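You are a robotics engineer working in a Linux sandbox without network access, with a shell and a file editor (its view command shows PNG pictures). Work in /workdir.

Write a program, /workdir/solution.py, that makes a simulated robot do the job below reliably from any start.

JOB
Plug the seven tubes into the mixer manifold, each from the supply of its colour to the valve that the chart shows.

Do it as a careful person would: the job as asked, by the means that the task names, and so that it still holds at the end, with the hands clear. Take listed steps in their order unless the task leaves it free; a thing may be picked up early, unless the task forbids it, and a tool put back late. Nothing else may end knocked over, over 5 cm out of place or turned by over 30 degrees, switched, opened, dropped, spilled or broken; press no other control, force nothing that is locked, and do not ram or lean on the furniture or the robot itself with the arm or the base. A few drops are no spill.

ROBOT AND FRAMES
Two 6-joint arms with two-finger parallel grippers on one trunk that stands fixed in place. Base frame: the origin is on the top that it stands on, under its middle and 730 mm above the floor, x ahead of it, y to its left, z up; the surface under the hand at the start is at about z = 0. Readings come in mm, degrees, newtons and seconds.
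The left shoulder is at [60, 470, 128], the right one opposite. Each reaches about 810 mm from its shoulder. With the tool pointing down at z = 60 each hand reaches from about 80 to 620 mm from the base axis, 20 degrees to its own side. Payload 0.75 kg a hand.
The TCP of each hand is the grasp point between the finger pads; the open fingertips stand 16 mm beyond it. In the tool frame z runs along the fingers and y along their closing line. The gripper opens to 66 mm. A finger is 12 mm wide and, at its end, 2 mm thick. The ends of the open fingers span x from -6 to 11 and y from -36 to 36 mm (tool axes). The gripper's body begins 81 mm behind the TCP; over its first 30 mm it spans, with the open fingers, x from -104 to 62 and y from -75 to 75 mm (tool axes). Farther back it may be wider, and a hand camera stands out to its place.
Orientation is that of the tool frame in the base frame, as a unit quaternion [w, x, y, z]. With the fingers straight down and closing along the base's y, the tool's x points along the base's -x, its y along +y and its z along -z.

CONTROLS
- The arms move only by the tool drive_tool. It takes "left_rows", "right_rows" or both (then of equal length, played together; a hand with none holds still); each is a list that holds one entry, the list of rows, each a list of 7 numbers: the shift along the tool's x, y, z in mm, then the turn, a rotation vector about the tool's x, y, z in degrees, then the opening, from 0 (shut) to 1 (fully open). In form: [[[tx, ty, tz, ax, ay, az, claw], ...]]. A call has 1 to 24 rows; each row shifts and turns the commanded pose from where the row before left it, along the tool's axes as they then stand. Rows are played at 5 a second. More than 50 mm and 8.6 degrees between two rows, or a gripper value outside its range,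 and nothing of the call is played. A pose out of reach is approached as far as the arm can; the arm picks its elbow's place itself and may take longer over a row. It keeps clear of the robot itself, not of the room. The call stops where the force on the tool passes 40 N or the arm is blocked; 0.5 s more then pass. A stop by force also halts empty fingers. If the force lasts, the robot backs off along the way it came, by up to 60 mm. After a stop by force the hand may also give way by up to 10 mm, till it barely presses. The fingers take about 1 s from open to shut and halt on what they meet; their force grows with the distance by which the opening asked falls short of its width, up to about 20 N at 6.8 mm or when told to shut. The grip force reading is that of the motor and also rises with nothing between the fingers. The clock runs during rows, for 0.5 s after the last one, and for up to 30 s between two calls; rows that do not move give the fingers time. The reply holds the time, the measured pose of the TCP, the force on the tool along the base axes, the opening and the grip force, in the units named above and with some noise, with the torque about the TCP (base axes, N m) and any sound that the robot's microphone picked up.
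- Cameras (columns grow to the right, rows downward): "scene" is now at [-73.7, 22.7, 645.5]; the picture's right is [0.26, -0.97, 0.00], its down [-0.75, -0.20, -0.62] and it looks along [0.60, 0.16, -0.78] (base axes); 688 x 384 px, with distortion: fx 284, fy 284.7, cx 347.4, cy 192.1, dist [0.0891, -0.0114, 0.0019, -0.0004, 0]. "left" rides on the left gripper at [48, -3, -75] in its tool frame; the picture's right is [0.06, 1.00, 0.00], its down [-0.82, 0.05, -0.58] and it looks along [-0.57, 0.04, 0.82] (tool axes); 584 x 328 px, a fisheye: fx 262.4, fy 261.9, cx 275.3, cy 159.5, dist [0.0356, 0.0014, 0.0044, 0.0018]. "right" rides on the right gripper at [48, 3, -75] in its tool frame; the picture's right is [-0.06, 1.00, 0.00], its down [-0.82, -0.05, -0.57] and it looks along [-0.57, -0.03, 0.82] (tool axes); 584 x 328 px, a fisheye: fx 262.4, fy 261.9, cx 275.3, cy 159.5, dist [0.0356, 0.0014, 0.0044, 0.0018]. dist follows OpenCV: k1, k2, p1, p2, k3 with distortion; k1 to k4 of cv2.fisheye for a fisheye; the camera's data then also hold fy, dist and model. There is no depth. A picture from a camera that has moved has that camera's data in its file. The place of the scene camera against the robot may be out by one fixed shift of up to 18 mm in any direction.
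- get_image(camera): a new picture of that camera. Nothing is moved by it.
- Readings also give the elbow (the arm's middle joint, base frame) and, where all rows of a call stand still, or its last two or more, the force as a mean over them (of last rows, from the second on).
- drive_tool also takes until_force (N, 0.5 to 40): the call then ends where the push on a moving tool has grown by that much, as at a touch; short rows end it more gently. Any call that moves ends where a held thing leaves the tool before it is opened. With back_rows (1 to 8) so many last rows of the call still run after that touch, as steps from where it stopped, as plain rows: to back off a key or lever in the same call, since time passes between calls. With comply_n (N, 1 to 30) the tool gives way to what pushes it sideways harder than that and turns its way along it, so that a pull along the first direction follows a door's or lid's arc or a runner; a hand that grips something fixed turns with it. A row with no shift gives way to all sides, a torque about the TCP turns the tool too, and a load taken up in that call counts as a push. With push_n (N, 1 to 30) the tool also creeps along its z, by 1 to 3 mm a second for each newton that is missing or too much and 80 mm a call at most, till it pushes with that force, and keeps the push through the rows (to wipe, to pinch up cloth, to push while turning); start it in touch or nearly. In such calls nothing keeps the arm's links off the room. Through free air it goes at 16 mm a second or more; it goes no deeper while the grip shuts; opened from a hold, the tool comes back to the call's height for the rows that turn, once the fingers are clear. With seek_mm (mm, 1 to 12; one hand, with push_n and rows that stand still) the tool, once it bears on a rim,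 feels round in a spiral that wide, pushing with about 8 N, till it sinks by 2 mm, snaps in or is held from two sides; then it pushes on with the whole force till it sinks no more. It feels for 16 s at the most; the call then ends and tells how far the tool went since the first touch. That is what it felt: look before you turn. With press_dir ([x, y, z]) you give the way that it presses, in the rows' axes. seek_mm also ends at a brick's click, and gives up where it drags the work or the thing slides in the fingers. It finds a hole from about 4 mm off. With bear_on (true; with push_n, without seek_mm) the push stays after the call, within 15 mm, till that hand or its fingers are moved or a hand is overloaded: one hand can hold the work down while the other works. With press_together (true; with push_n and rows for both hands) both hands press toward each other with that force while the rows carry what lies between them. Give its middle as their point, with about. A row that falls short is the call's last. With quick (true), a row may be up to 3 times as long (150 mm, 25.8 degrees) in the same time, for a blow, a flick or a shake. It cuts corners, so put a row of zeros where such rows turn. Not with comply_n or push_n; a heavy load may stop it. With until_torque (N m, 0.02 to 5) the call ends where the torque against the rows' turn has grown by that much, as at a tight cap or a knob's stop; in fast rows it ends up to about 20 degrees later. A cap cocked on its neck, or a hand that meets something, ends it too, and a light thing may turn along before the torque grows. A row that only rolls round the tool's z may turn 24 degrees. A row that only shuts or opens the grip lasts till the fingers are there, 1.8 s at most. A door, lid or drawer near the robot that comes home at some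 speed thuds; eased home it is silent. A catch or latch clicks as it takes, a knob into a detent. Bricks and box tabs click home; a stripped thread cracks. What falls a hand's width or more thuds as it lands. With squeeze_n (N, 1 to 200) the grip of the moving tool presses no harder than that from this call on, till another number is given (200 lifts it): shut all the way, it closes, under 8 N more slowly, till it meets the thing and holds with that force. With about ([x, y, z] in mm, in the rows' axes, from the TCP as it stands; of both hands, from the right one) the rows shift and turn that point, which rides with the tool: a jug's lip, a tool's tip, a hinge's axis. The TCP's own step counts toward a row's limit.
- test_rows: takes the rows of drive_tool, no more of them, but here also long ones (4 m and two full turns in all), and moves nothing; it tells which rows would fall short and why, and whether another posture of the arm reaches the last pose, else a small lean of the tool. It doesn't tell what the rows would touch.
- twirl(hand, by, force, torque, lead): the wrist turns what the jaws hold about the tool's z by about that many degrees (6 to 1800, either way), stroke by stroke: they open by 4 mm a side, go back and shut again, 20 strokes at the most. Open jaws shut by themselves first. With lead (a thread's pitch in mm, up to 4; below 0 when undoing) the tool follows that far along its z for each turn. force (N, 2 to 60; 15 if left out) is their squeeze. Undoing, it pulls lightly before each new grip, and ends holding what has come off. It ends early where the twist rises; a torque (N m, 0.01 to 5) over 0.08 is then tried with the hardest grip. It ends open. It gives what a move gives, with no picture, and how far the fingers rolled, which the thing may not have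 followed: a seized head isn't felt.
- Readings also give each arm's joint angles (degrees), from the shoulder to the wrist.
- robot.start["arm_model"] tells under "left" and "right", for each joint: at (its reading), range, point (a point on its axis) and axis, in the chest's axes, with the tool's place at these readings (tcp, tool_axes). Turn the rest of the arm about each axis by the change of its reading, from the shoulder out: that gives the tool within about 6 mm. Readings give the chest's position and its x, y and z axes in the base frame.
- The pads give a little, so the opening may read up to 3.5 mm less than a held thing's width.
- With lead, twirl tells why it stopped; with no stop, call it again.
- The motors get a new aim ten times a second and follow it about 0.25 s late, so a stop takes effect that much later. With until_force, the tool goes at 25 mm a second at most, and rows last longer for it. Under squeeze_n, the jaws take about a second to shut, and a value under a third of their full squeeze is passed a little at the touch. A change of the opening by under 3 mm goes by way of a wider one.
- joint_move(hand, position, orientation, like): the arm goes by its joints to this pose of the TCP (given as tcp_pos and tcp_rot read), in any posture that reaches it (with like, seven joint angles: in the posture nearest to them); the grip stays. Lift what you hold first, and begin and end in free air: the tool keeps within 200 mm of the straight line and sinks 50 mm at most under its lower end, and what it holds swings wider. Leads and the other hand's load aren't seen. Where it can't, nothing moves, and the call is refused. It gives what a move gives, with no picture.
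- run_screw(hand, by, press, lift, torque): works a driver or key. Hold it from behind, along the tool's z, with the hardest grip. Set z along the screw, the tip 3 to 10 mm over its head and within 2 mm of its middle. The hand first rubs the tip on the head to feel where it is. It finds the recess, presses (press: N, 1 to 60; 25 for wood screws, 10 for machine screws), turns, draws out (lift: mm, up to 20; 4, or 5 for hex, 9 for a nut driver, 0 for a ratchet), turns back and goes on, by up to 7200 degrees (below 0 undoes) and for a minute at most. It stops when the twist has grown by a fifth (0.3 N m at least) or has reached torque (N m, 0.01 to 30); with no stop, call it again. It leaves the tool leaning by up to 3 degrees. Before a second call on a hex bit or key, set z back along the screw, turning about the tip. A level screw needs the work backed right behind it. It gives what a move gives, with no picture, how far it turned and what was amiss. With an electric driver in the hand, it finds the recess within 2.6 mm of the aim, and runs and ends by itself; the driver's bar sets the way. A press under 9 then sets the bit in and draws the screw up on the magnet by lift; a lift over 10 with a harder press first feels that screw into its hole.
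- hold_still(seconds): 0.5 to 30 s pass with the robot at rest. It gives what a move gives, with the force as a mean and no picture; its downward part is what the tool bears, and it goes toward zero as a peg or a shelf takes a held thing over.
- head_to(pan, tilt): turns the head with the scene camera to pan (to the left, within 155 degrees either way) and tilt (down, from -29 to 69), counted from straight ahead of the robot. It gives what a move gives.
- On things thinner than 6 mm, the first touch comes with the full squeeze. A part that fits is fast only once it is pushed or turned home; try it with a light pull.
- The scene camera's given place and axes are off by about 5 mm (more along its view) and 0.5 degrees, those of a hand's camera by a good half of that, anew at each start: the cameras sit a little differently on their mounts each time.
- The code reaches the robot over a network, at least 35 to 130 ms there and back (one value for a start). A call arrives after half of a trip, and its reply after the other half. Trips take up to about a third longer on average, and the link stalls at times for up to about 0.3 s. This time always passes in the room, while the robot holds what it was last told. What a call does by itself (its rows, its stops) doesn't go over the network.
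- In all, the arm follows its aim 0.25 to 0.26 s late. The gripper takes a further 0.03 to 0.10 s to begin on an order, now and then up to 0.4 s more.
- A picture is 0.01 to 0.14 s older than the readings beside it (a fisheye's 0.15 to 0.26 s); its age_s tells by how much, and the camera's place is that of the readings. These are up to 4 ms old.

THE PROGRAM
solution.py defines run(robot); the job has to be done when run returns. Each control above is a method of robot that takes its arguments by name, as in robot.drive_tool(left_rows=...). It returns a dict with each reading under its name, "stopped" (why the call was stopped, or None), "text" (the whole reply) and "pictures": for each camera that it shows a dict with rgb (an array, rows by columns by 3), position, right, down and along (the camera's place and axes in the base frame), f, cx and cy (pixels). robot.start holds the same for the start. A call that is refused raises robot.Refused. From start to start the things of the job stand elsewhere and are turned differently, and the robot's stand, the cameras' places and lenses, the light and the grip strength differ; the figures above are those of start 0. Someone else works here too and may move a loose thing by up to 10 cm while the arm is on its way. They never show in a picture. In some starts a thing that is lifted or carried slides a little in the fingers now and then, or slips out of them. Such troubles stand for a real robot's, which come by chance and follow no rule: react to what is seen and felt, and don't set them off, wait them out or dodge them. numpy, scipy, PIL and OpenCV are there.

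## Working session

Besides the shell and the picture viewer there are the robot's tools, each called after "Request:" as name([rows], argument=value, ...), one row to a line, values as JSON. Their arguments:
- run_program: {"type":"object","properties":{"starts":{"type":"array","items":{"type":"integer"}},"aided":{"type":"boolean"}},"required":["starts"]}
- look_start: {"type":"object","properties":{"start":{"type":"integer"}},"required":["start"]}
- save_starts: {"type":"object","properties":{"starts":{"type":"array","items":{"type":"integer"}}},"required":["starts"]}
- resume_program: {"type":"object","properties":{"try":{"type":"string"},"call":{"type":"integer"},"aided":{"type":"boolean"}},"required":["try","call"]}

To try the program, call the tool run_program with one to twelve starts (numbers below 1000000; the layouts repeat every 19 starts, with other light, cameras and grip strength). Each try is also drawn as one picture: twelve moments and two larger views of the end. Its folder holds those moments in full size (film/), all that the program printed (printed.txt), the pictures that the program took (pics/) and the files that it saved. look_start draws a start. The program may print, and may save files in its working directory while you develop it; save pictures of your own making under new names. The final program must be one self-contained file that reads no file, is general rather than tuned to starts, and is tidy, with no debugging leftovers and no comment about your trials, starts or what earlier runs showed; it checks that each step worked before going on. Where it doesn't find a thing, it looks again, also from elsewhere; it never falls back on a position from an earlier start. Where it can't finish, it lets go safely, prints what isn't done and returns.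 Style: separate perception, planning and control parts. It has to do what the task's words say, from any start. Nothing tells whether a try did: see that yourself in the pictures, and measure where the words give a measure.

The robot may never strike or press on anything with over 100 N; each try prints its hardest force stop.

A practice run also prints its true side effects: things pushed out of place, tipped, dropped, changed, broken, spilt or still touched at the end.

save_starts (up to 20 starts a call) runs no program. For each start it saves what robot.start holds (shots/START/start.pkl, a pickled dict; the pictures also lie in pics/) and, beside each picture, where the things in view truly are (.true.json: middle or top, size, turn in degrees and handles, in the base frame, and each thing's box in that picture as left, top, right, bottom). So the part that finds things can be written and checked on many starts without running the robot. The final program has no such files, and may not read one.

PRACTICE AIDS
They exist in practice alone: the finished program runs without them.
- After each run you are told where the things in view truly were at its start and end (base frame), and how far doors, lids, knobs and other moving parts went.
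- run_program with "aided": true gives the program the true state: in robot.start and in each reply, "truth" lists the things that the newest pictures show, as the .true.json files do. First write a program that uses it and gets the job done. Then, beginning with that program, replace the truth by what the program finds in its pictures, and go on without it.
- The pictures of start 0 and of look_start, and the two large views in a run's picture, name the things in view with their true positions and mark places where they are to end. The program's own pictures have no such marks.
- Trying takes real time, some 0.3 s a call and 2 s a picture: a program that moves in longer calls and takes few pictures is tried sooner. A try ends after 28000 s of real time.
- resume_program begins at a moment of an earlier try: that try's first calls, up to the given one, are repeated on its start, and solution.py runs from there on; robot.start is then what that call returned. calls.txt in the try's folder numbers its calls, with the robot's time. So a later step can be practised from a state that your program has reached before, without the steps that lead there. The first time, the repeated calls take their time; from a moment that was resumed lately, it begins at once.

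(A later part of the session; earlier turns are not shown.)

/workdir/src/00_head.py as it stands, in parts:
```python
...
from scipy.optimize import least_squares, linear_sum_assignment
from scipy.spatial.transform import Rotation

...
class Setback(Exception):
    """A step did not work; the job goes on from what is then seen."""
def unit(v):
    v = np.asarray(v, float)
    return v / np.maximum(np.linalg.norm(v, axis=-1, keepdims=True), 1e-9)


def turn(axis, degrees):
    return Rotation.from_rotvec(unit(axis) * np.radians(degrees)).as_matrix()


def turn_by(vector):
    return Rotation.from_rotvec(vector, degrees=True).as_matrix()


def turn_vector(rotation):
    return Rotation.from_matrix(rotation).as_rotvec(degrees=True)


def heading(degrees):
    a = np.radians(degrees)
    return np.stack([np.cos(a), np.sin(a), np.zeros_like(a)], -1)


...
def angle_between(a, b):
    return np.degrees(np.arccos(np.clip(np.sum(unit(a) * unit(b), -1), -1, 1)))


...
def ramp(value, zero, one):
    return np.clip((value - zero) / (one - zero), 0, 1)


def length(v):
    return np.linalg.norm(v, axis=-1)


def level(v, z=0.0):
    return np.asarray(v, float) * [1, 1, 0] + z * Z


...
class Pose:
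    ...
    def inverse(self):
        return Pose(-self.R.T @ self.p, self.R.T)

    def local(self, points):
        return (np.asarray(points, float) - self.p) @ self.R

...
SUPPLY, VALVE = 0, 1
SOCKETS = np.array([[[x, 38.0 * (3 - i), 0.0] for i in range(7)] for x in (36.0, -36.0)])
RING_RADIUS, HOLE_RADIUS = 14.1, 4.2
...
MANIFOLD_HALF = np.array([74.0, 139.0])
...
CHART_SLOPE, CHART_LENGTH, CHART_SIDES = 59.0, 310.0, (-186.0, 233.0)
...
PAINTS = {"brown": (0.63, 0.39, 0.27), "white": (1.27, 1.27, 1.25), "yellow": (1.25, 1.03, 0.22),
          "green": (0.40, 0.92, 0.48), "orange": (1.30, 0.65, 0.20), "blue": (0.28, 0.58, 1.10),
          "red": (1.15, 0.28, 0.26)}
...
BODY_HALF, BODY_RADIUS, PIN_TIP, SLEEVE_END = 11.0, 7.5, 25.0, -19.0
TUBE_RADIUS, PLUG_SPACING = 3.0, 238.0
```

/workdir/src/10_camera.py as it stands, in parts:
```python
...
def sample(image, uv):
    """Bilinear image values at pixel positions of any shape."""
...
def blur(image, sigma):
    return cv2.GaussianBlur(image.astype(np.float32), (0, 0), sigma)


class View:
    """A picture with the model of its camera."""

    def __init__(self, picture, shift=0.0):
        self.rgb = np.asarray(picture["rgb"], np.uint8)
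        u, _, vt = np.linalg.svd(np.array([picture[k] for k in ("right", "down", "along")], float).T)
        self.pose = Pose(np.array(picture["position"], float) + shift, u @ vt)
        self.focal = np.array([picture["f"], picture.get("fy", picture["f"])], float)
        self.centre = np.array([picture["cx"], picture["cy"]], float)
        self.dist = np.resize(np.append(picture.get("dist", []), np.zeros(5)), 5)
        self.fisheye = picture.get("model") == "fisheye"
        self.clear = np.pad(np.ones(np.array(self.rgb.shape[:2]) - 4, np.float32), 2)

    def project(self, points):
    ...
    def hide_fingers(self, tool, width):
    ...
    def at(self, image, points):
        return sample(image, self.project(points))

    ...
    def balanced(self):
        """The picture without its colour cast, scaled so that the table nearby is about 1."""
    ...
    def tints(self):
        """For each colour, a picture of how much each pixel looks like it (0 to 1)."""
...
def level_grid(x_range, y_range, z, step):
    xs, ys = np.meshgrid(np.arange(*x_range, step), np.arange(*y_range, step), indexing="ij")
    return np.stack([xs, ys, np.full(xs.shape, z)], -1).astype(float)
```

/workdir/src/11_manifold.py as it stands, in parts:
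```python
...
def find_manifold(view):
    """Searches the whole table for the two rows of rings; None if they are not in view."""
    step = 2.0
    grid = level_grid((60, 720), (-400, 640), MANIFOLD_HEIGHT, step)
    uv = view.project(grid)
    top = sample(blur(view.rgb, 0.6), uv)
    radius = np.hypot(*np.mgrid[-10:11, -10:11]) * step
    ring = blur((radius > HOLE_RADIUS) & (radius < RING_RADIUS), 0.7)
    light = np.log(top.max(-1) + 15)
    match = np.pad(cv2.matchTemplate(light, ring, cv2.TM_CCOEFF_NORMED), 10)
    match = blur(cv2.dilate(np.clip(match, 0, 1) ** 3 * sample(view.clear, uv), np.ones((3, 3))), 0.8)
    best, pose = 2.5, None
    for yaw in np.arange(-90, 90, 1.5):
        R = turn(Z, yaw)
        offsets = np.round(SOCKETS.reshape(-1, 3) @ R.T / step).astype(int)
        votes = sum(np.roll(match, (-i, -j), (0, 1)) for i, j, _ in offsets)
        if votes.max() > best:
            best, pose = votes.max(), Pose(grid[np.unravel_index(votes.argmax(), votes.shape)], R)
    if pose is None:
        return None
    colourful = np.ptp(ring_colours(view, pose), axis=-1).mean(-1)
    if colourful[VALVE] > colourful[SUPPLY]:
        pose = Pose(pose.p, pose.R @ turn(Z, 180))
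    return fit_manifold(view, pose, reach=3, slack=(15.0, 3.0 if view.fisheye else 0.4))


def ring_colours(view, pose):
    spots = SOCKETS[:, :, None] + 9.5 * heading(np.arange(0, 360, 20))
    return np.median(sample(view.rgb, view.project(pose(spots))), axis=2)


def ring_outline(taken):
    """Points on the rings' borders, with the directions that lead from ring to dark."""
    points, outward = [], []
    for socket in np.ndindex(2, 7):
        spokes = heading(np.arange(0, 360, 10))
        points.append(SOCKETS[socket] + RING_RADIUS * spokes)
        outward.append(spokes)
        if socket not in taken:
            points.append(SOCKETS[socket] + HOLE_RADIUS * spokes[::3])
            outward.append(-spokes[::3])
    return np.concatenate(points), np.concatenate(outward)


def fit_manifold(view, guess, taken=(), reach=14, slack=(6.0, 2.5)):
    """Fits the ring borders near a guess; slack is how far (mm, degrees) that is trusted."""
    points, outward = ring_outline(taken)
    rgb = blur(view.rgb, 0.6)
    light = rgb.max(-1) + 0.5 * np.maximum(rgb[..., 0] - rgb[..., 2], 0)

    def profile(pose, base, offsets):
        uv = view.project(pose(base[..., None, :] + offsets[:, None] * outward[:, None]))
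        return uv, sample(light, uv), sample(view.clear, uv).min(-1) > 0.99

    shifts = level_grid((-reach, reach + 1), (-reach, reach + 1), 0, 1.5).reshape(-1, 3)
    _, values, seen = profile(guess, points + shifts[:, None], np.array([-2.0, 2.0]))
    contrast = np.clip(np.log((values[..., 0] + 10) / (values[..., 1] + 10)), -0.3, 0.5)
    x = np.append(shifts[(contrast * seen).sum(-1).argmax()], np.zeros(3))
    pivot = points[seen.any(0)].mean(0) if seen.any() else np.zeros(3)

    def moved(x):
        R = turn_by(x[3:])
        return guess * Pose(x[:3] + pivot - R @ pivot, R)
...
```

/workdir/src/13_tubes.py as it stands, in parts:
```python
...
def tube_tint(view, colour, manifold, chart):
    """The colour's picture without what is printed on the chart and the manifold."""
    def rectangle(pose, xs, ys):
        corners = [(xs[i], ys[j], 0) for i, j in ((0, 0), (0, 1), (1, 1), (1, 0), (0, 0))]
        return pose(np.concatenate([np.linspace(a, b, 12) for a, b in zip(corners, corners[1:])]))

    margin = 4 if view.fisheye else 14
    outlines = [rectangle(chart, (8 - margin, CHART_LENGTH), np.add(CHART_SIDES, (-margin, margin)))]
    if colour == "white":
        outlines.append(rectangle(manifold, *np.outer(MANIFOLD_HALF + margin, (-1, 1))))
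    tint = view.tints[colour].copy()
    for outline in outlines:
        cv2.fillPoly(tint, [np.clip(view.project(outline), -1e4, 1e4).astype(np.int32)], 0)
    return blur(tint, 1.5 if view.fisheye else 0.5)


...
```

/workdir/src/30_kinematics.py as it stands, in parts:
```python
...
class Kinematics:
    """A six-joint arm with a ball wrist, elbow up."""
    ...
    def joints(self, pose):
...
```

View /workdir/v/a.png

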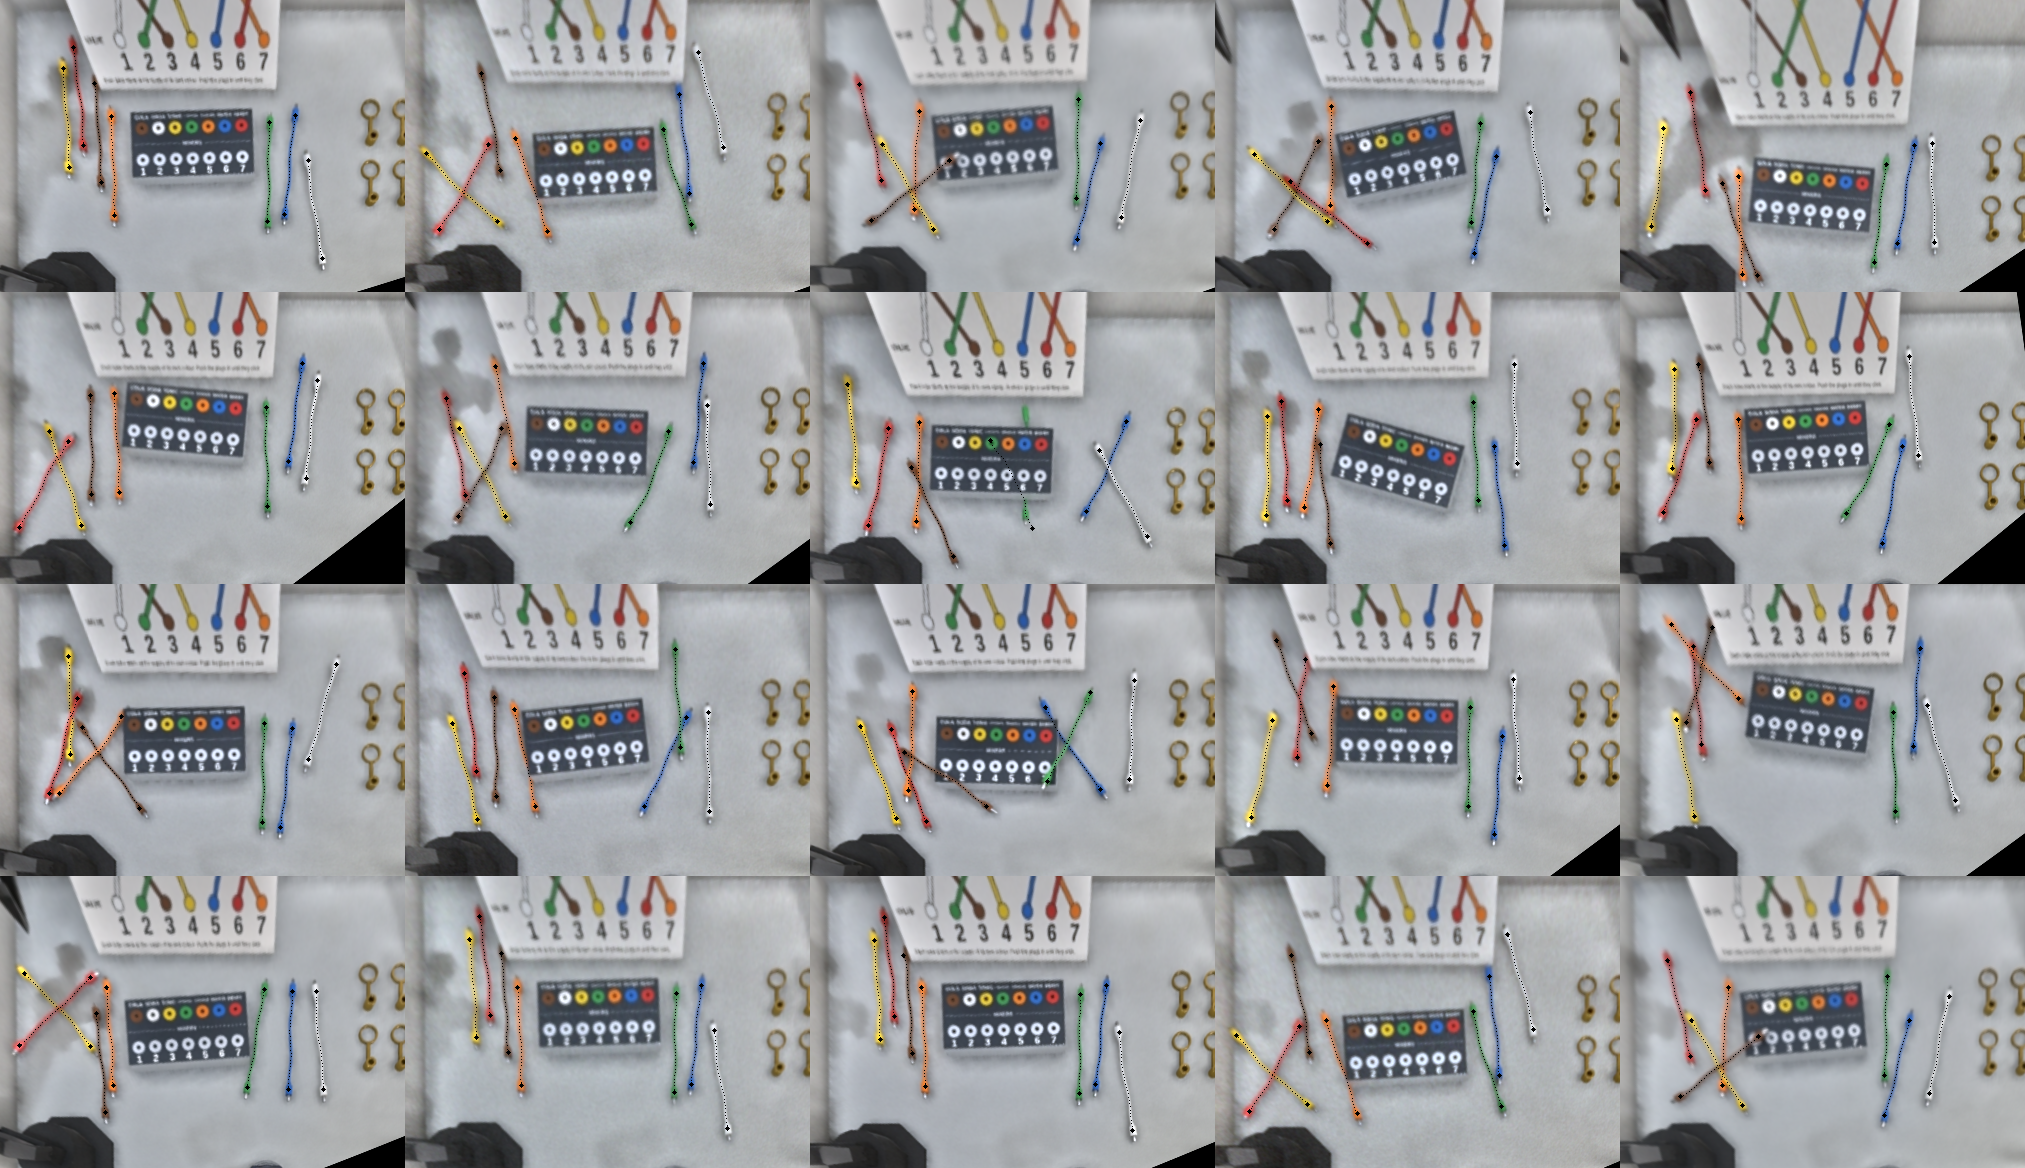

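```bash
cd /workdir; python3 - <<'E'
s=open('/workdir/src/13_tubes.py').read()
s=s.replace('''    if colour == "white":
        outlines.append''','''    outlines += list(manifold(SOCKETS[SUPPLY, :, None] + (RING_RADIUS + margin / 2) * heading(np.arange(0, 360, 30))))
    if colour == "white":
        outlines.append''')
open('/workdir/src/13_tubes.py','w').write(s)
s=open('/workdir/src/11_manifold.py').read()
s=s.replace('''def ring_colours(view, pose):
    spots = SOCKETS[:, :, None] + 9.5 * heading(np.arange(0, 360, 20))
    return np.median(sample(view.rgb, view.project(pose(spots))), axis=2)
''','''def ring_colours(view, pose):
    return np.median(view.at(view.balanced, pose(SOCKETS[:, :, None] + 9.5 * heading(np.arange(0, 360, 20)))), axis=2)


def track_manifold(view, guess, supplies, taken, reach):
    """Finds the manifold in a hand's picture within reach of a guess; colours tell the rings apart."""
    spokes = heading(np.arange(22.5, 360, 45))
    spots = SOCKETS[:, :, None] + np.multiply.outer([10.5, 17.5], spokes)[:, None, None]
    paints = np.array([[PAINTS[name] for name in supplies], [PAINTS["white"]] * 7])[:, :, None]
    shifts = level_grid((-reach, reach + 1), (-reach, reach + 1), 0, 3).reshape(-1, 3)
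    wide = (-1, 0, 1) if reach > 15 else (0,)
    best, pose = 0.0, None
    for rise, yaw in product(wide, wide):
        turned = guess * Pose(10.0 * rise * Z, turn(Z, 4 * yaw))
        uv = view.project(turned(spots[:, None] + shifts[:, None, None, None]))
        ring, ground = sample(view.balanced, uv) + 0.05
        seen = sample(view.clear, uv).min(0)
        match = np.clip(np.log(ring.max(-1) / ground.max(-1)), -0.3, 0.5) * ramp(angle_between(ring, paints), 22, 8)
        scores = ((match - 0.15) * seen).sum((1, 2, 3))
        if scores.max() > best:
            best, pose = scores.max(), Pose(turned(shifts[scores.argmax()]), turned.R)
    for slack in ((20.0, 6.0),) * 2 if reach > 15 else ((3.0, 0.3),):
        pose = pose and fit_manifold(view, pose, taken, slack)
    return pose
''')
s=s.replace("def fit_manifold(view, guess, taken=(), reach=14, slack=(6.0, 2.5)):","def fit_manifold(view, guess, taken, slack):")
s=s.replace("fit_manifold(view, pose, reach=3, slack=(15.0, 3.0 if view.fisheye else 0.4))","fit_manifold(view, pose, (), (15.0, 0.4))")
s=s.replace("level_grid((-reach, reach + 1), (-reach, reach + 1), 0, 1.5)","level_grid((-3, 4), (-3, 4), 0, 1.5)")
open('/workdir/src/11_manifold.py','w').write(s)
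s=open('/workdir/src/00_head.py').read()
s=s.replace('''    return Rotation.from_rotvec(unit(axis) * np.radians(degrees)).as_matrix()''','''    return cv2.Rodrigues(unit(axis) * np.radians(degrees))[0]''')
s=s.replace("from scipy.spatial.transform","from scipy.spatial import cKDTree\nfrom scipy.spatial.transform")
open('/workdir/src/00_head.py','w').write(s)
s=open('/workdir/src/10_camera.py').read()
s=s.replace("picture, shift=0.0","picture").replace("float) + shift,","float),")
open('/workdir/src/10_camera.py','w').write(s)
E
cat > src/14_plug.py <<'E'


# ---- Plugs ----

def plug_edges():
    """Points on a plug's edges: place, direction, normals of the two faces, painted, sharp."""
    rows = []
    bands = [(z, BODY_RADIUS, 1, 1) for z in (-8.5, -3, 3, 8.5)]
    bands += [(-15, 4.3, 1, 0), (-22, 2.9, 1, 0), (-28, 2.9, 1, 0), (15, 3.7, 0, 0), (20, 3.7, 0, 0)]
    for angle in range(0, 360, 45):
        face, corner, next_face = heading(angle + np.array([0, 22.5, 45]))
        rows += [(z * Z + 1.082 * radius * corner, Z, face, next_face, painted, sharp)
                 for z, radius, painted, sharp in bands]
        across = np.cross(Z, face)
        rows += [(BODY_HALF * end + BODY_RADIUS * face + shift * across, across, face, end, 1, 1)
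                 for end in (Z, -Z) for shift in (-1.5, 1.5)]
    return [np.array(column, np.float32) for column in zip(*rows)]


PLUG_EDGES = plug_edges()


def plug_scores(views, colour, places, turns, gap):
    """How well plugs at these poses match the edges and colours seen gap mm to either side."""
    points, along, first, second, painted, sharp = PLUG_EDGES
    total = 0.0
    for view in views:
        to_eye = np.einsum("ni,nij->nj", view.pose.p - places, turns)[:, None] - points
        facing = ((to_eye * first).sum(-1) > 0).astype(int) + ((to_eye * second).sum(-1) > 0)
        n, k = np.nonzero((facing == 1) | ((facing == 2) & (sharp > 0)))
        outline, ray = facing[n, k] == 1, to_eye[n, k]
        outward = np.cross(along[k], unit(ray))
        weight = (0.3 + 0.7 * length(outward)) * np.where(outline, 1.0, 0.35 * ramp(gap, 1.2, 0.6))
        outward = unit(outward) * np.sign((outward * (first + second)[k]).sum(-1, keepdims=True))
        outward *= np.maximum(gap, length(ray) / view.focal[0])[:, None]
        pairs = np.einsum("nij,snj->sni", turns[n], [points[k] - outward, points[k] + outward]) + places[n]
        uv = view.project(pairs)
        (inner, outer), tint = sample(view.balanced, uv), sample(view.tints[colour], uv)
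        step = length(inner - outer) / (length(inner + outer) / 2 + 0.2)
        edge = step / (step + 0.15)
        if colour == "white":
            fits = ramp(np.ptp(inner, axis=-1) / (inner.max(-1) + 0.01), 0.3, 0.15) * ramp(inner.max(-1), 0.3, 0.55)
            match = 1.3 * edge * fits + 0.4 * tint[0] - 0.4 * outline * tint[1]
        else:
            match = edge * ramp(tint[0], 0, 0.4) + 0.6 * outline * (tint[0] - tint[1])
        match = np.where(painted[k] > 0, match, 0.5 * edge)
        seen = sample(view.clear, uv).min(0)
        total += np.bincount(n, weight * seen * match, len(places)) / np.bincount(n, weight, len(places))
    return total / len(views)


def fit_plug(views, colour, guesses, spread, doubt=None):
    """The best plug pose near the guesses, and its score.

    spread gives the first search steps along and about the plug's axes (mm, degrees);
    doubt(places, turns) is taken off the scores.
    """
    random = np.random.default_rng(0)
    places, turns = np.array([g.p for g in guesses]), np.array([g.R for g in guesses])
    for shrink in np.geomspace(1, 0.06, 14):
        parents = random.integers(len(places), size=300)
        steps = random.normal(size=(len(parents), 6)) * spread * shrink ** np.repeat([1, 0.75], 3)
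        places = np.vstack([places, places[parents] + np.einsum("nij,nj->ni", turns[parents], steps[:, :3])])
        turns = np.vstack([turns, turns[parents] @ turn_by(steps[:, 3:])])
        scores = plug_scores(views, colour, places, turns, gap=2.2 * shrink)
        order = np.argsort((doubt(places, turns) if doubt else 0) - scores)[:int(8 + 40 * shrink)]
        places, turns = places[order], turns[order]
    return Pose(places[0], turns[0]), scores[order[0]]


def plug_axes(pin, up=Z):
    y = unit(np.cross(pin, up))
    return np.stack([np.cross(y, unit(pin)), y, unit(pin)], -1)


def near(guess, scales):
    """A doubt that grows with the distance from guess, along and about its axes."""
    def doubt(places, turns):
        errors = np.hstack([guess.local(places), turn_vector(guess.R.T @ turns)]) / scales
        return 0.02 * (np.sqrt(1 + errors ** 2) - 1).sum(-1)
    return doubt


def find_hanging_plug(views, colour, socket):
    """Searches all places where the free plug of a tube that stands in socket can be."""
    grid = np.stack(np.meshgrid(*[np.arange(-220, 221, 4.0)] * 2, np.arange(8, 150, 4.0)), -1).reshape(-1, 3)
    reach = length(grid - 70 * Z)
    grid = grid[(length(level(grid)) > 70) & (reach < 215)] + level(socket)
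    for view in views:
        marks = view.tints[colour]
        if colour == "white":
            value = view.balanced.min(-1)
            marks = cv2.morphologyEx(blur(value, 1), cv2.MORPH_GRADIENT, np.ones((21, 21))) * 3 * (value > 0.5)
        grid = grid[view.at(blur(marks, 2) * view.clear, grid) > 0.45]
    if not len(grid):
        return None, 0.0
    outward = unit(level(grid - socket))
    found = []
    for tilt in np.radians((25, 50, 75)):
        for part in np.array_split(np.arange(len(grid)), len(grid) // 2000 + 1):
            turns = plug_axes(np.sin(tilt) * outward[part] - np.cos(tilt) * Z)
            found += zip(plug_scores(views, colour, grid[part], turns, gap=2.5), grid[part], turns)
    found.sort(key=lambda entry: -entry[0])
    fits = []
    while found and len(fits) < 3:
        close = [length(p - found[0][1]) < 12 for _, p, _ in found[:3000]]
        guesses = [Pose(p, R) for (_, p, R), is_close in zip(found, close) if is_close][:10]
        fits.append(fit_plug(views, colour, guesses, (2, 2, 2.5, 12, 12, 20)))
        found = [entry for entry, is_close in zip(found, close) if not is_close]
    return max(fits, key=lambda fit: fit[1])
E
cat > src/31_calibration.py <<'E'


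def calibrate(model, mount, sightings, manifold, known):
    """Joint offsets, camera mount and manifold pose that agree best with the sightings.

    A sighting is the joint readings and the camera's pose against the manifold. With known,
    the manifold's pose is trusted.
    """
    trust = np.array([1.0 if known else 0.2, 0.4, 0.4, 3, 3, 3] + [2.5] * 3 + [0.25] * 3
                     + ([3, 3, 1, 0.4, 0.4, 0.5] if known else [20, 20, 1, 0.5, 0.5, 3]))

    def unpack(x):
        return (x[:6], Pose(x[6:9], turn_by(x[9:12])) * mount,
                Pose(manifold.p + x[12:15], turn_by(x[15:]) @ manifold.R))

    def misfits(x):
        offsets, camera, board = unpack(x)
        errors = [(board * seen * camera.inverse()).inverse() * model.pose(q + offsets) for q, seen in sightings]
        return np.array([np.append(e.p, 3 * turn_vector(e.R)) for e in errors])

    x = least_squares(lambda x: np.append(misfits(x) / 0.3, x / trust), np.zeros(18), loss="soft_l1", f_scale=2).x
    return (*unpack(x), length(misfits(x)))
E
cat > src/32_room.py <<'E'


def box_distance(points, low, high):
    beyond = np.maximum(np.asarray(low) - points, points - np.asarray(high))
    return length(np.maximum(beyond, 0)) + np.minimum(beyond.max(-1), 0)


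def hand_balls(width):
    """Balls (x, y, z, radius in the tool frame) that fill the hand."""
    finger = np.array([(-0.5, 1, 15, 2), (5.5, 1, 15, 2), (2.5, 2, 6, 5), (2.5, 5, -4, 8), (3, 9, -18, 11),
                       (8, 14, -42, 17), (0, 22, -72, 21)]) + [0, width / 2, 0, 0]
    body = [(0, -28, -98, 30), (0, 28, -98, 30), (50, 0, -80, 16), (-82, 0, -108, 29), (-45, 0, -115, 24),
            (0, 0, -145, 36), (0, 0, -200, 42)]
    return np.vstack([finger, finger * [1, -1, 1, 1], body])


def tube_balls(points):
    """Balls along a tube, from pin to pin."""
    ends = [points[i] + np.outer([5, 10, 16, 22], unit(points[i] - points[j])) for i, j in ((0, 5), (-1, -6))]
    points = np.vstack([points, *ends])
    in_plug = length(points[:, None] - [end[0] for end in ends]).min(1) < 14
    return np.column_stack([points, np.where(in_plug, BODY_RADIUS, TUBE_RADIUS)])


def bent_tube(first, second):
    """The likely course of a tube between two plug poses."""
    t = np.linspace(0, 1, 100)[:, None]
    a, b = first(SLEEVE_END * Z), second(SLEEVE_END * Z)
    for handle in range(30, 160, 4):
        c, d = a - handle * first.R[:, 2], b - handle * second.R[:, 2]
        curve = (1 - t) ** 3 * a + 3 * t * (1 - t) * ((1 - t) * c + t * d) + t ** 3 * b
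        if length(np.diff(curve, axis=0)).sum() > PLUG_SPACING + 2 * SLEEVE_END:
            break
    return np.vstack([np.linspace(first.p, a, 10), curve, np.linspace(b, second.p, 10)])


class Room:
    """What is known of the bench: the fixtures, and where each tube lies or is plugged."""

    LIMITS = np.array([(-60, -400, -1e3), (680, 615, 1e3)])

    def __init__(self):
        self.manifold = self.chart = None
        self.supplies, self.valves = [], []
        self.courses = {}
        self.plugged = {}

    def socket_of(self, colour, row):
        return row, (self.supplies, self.valves)[row].index(colour)

    def seat(self, socket):
        """The pose of a plug that is home in the socket."""
        return self.manifold * Pose(SOCKETS[socket] + BODY_HALF * Z, plug_axes(-Z, X))

    def solid_distance(self, points):
        half = np.append(MANIFOLD_HALF, 0)
        distances = [
            -box_distance(points, *self.LIMITS),
            box_distance(self.manifold.local(points), -half - 80 * Z, half),
            box_distance(self.chart.local(points), (-100, CHART_SIDES[0], -200), (CHART_LENGTH, CHART_SIDES[1], 5)),
            length(points[..., :2]) - 50,
            box_distance(np.abs(points), (0, 365, -50), (165, 575, 80))]
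        return np.min(distances, axis=0)

    def tube_distance(self, points, skip=()):
        balls = [tube_balls(course) for colour, course in self.courses.items() if colour not in skip]
        if not balls:
            return np.full(np.shape(points)[:-1], 1e3)
        balls = np.vstack(balls)
        distance, nearest = cKDTree(balls[:, :3]).query(points)
        return distance - balls[nearest, 3]

    def clearances(self, tools, width, skip=()):
        """For each tool pose, the hand's distance from solid things and from tubes."""
        balls = hand_balls(width)
        centres, radii = np.array([tool(balls[:, :3]) for tool in tools]), balls[:, 3]
        above = np.where(radii > 15, centres[..., 2], 1e3)
        return ((np.minimum(self.solid_distance(centres), above) - radii).min(1),
                (self.tube_distance(centres, skip) - radii).min(1))


def straight_path(model, start, goal, step=30.0):
    """Poses along a straight line, with the wrist's joints turning evenly."""
    q0, q1 = model.joints(start), model.joints(goal)
    count = int(max(length(goal.p - start.p) / step, np.abs(q1 - q0).max() / 12)) + 1
    while True:
        path = [Pose(start.p + t * (goal.p - start.p), model.pose(q0 + t * (q1 - q0)).R)
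                for t in np.linspace(0, 1, count + 1)]
        swing = max(length(turn_vector(a.R.T @ b.R)) for a, b in zip(path, path[1:])) / min(7.5, step / 2)
        if swing <= 1:
            return path[1:]
        count = int(count * swing) + 1


def plan_route(room, model, start, goal, width):
    """A path that goes up, across and down as far as needed to keep the hand clear."""
    need = np.minimum(np.min(room.clearances([start, goal], width), axis=0) - 3, 25)
    routes = []
    for top in (0, 70, 120, 170, 220, 270, 320):
        stops = [start] + [Pose(level(end.p, top), end.R) for end in (start, goal) if end.p[2] < top - 10] + [goal]
        path = [pose for a, b in zip(stops, stops[1:]) for pose in straight_path(model, a, b) + [b]]
        places = np.array([pose.p for pose in path])
        wanted = np.min([need[i] + 0.15 * length(places - end.p) for i, end in enumerate((start, goal))], axis=0)
        slack = min((np.min(room.clearances(path, width), axis=0) - np.minimum(wanted, 25)).min(),
                    5 * min(map(model.margin, path)))
        if slack >= 0:
            return path
        routes.append((slack, path))
    return max(routes, key=lambda route: route[0])[1]
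E
cat > src/50_arm.py <<'E'


# ======================================================================================
# Control
# ======================================================================================

class Arm:
    """Drives one arm to true poses, making up for its joints' offsets, sag and friction."""

    PLAY = np.array([0.12, 0.8, 0.5, 0.25, 0.3, 0.15])

    def __init__(self, robot, side, room):
        self.robot, self.side, self.room = robot, side, room
        self.model = Kinematics(robot.start, side)
        self.reading = robot.start
        self.offsets, self.sense = np.zeros(6), np.zeros(6)
        self.lead = np.array([0.0, -0.5, -0.1, 0.0, 0.0, 0.0])
        self.aim = self.goal = self.reported
        self.opening = min(self.width, 66.0)
        self.mount = self.reported.inverse() * View(self.picture()).pose

    def read(self, name):
        return np.array(self.reading[f"{self.side}_{name}"], float)

    @property
    def reported(self):
        return Pose(self.read("tcp_pos"), Rotation.from_quat(np.roll(self.read("tcp_rot"), -1)).as_matrix())

    @property
    def pose(self):
        return self.model.pose(self.model.joints(self.reported) + self.offsets)

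    @property
    def width(self):
        return float(self.read("width"))

    def picture(self):
        return self.robot.get_image(camera=self.side)["pictures"][self.side]

    def look(self):
        view = View(self.picture())
        view.pose = self.pose * self.mount
        view.hide_fingers(self.pose, self.width)
        return view

    def play(self, aims):
        """Commands these poses, one a row; returns what was heard meanwhile."""
        steps = [self.aim]
        for aim in aims:
            last = steps[-1]
            swing = turn_vector(last.R.T @ aim.R)
            count = int(max(length(aim.p - last.p) / 48, length(swing) / 8.4)) + 1
            steps += [Pose(last.p + t * (aim.p - last.p), last.R @ turn_by(t * swing))
                      for t in np.arange(1, count + 1) / count]
        heard = []
        for first in range(0, len(steps) - 1, 24):
            part = steps[first:first + 25]
            rows = [[*a.local(b.p).round(6).tolist(), *turn_vector(a.R.T @ b.R).round(6).tolist(), self.opening / 66.0]
                    for a, b in zip(part, part[1:])]
            self.reading = self.robot.drive_tool(**{f"{self.side}_rows": [rows]})
            self.aim = part[-1]
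            heard += re.findall(r"heard: (.*)", self.reading["text"])
            if self.reading["stopped"]:
                self.aim, self.goal = self.reported, self.pose
                raise Setback(f"the {self.side} arm was stopped: {self.reading['stopped']}")
        return " ".join(heard)

    def follow(self, path, rest=0):
        aims, before = [], self.model.joints(self.goal)
        for pose in path:
            q = self.model.joints(pose)
            self.sense = np.clip(self.sense + (q - before) / 0.05, -1, 1)
            aims.append(self.model.pose(q - self.offsets + self.lead + self.PLAY * self.sense))
            before = q
        self.goal = path[-1]
        return self.play(aims + aims[-1:] * rest)

    def move(self, *stops, step=30.0, rest=0):
        stops = (self.goal,) + stops
        return self.follow([pose for a, b in zip(stops, stops[1:]) for pose in straight_path(self.model, a, b, step)], rest)

    def travel(self, goal):
        self.follow(plan_route(self.room, self.model, self.goal, goal, max(self.width, self.opening)))

    def settle(self, within=0.7, tries=4):
        """Trims the command, in free air, until the tool rests at its goal."""
        for _ in range(tries):
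            error = self.model.joints(self.goal) - self.model.joints(self.pose)
            if length(self.goal.p - self.pose.p) < within and np.abs(error).max() < 0.8:
                return
            off = np.abs(error) > 0.05
            self.lead += 0.7 * error * off
            self.sense[off] = np.sign(error[off])
            self.follow([self.goal])

    def grip(self, opening):
        self.opening = opening
        self.play([self.aim] * 2)
        return self.width
E
```

```text
(no output)
```

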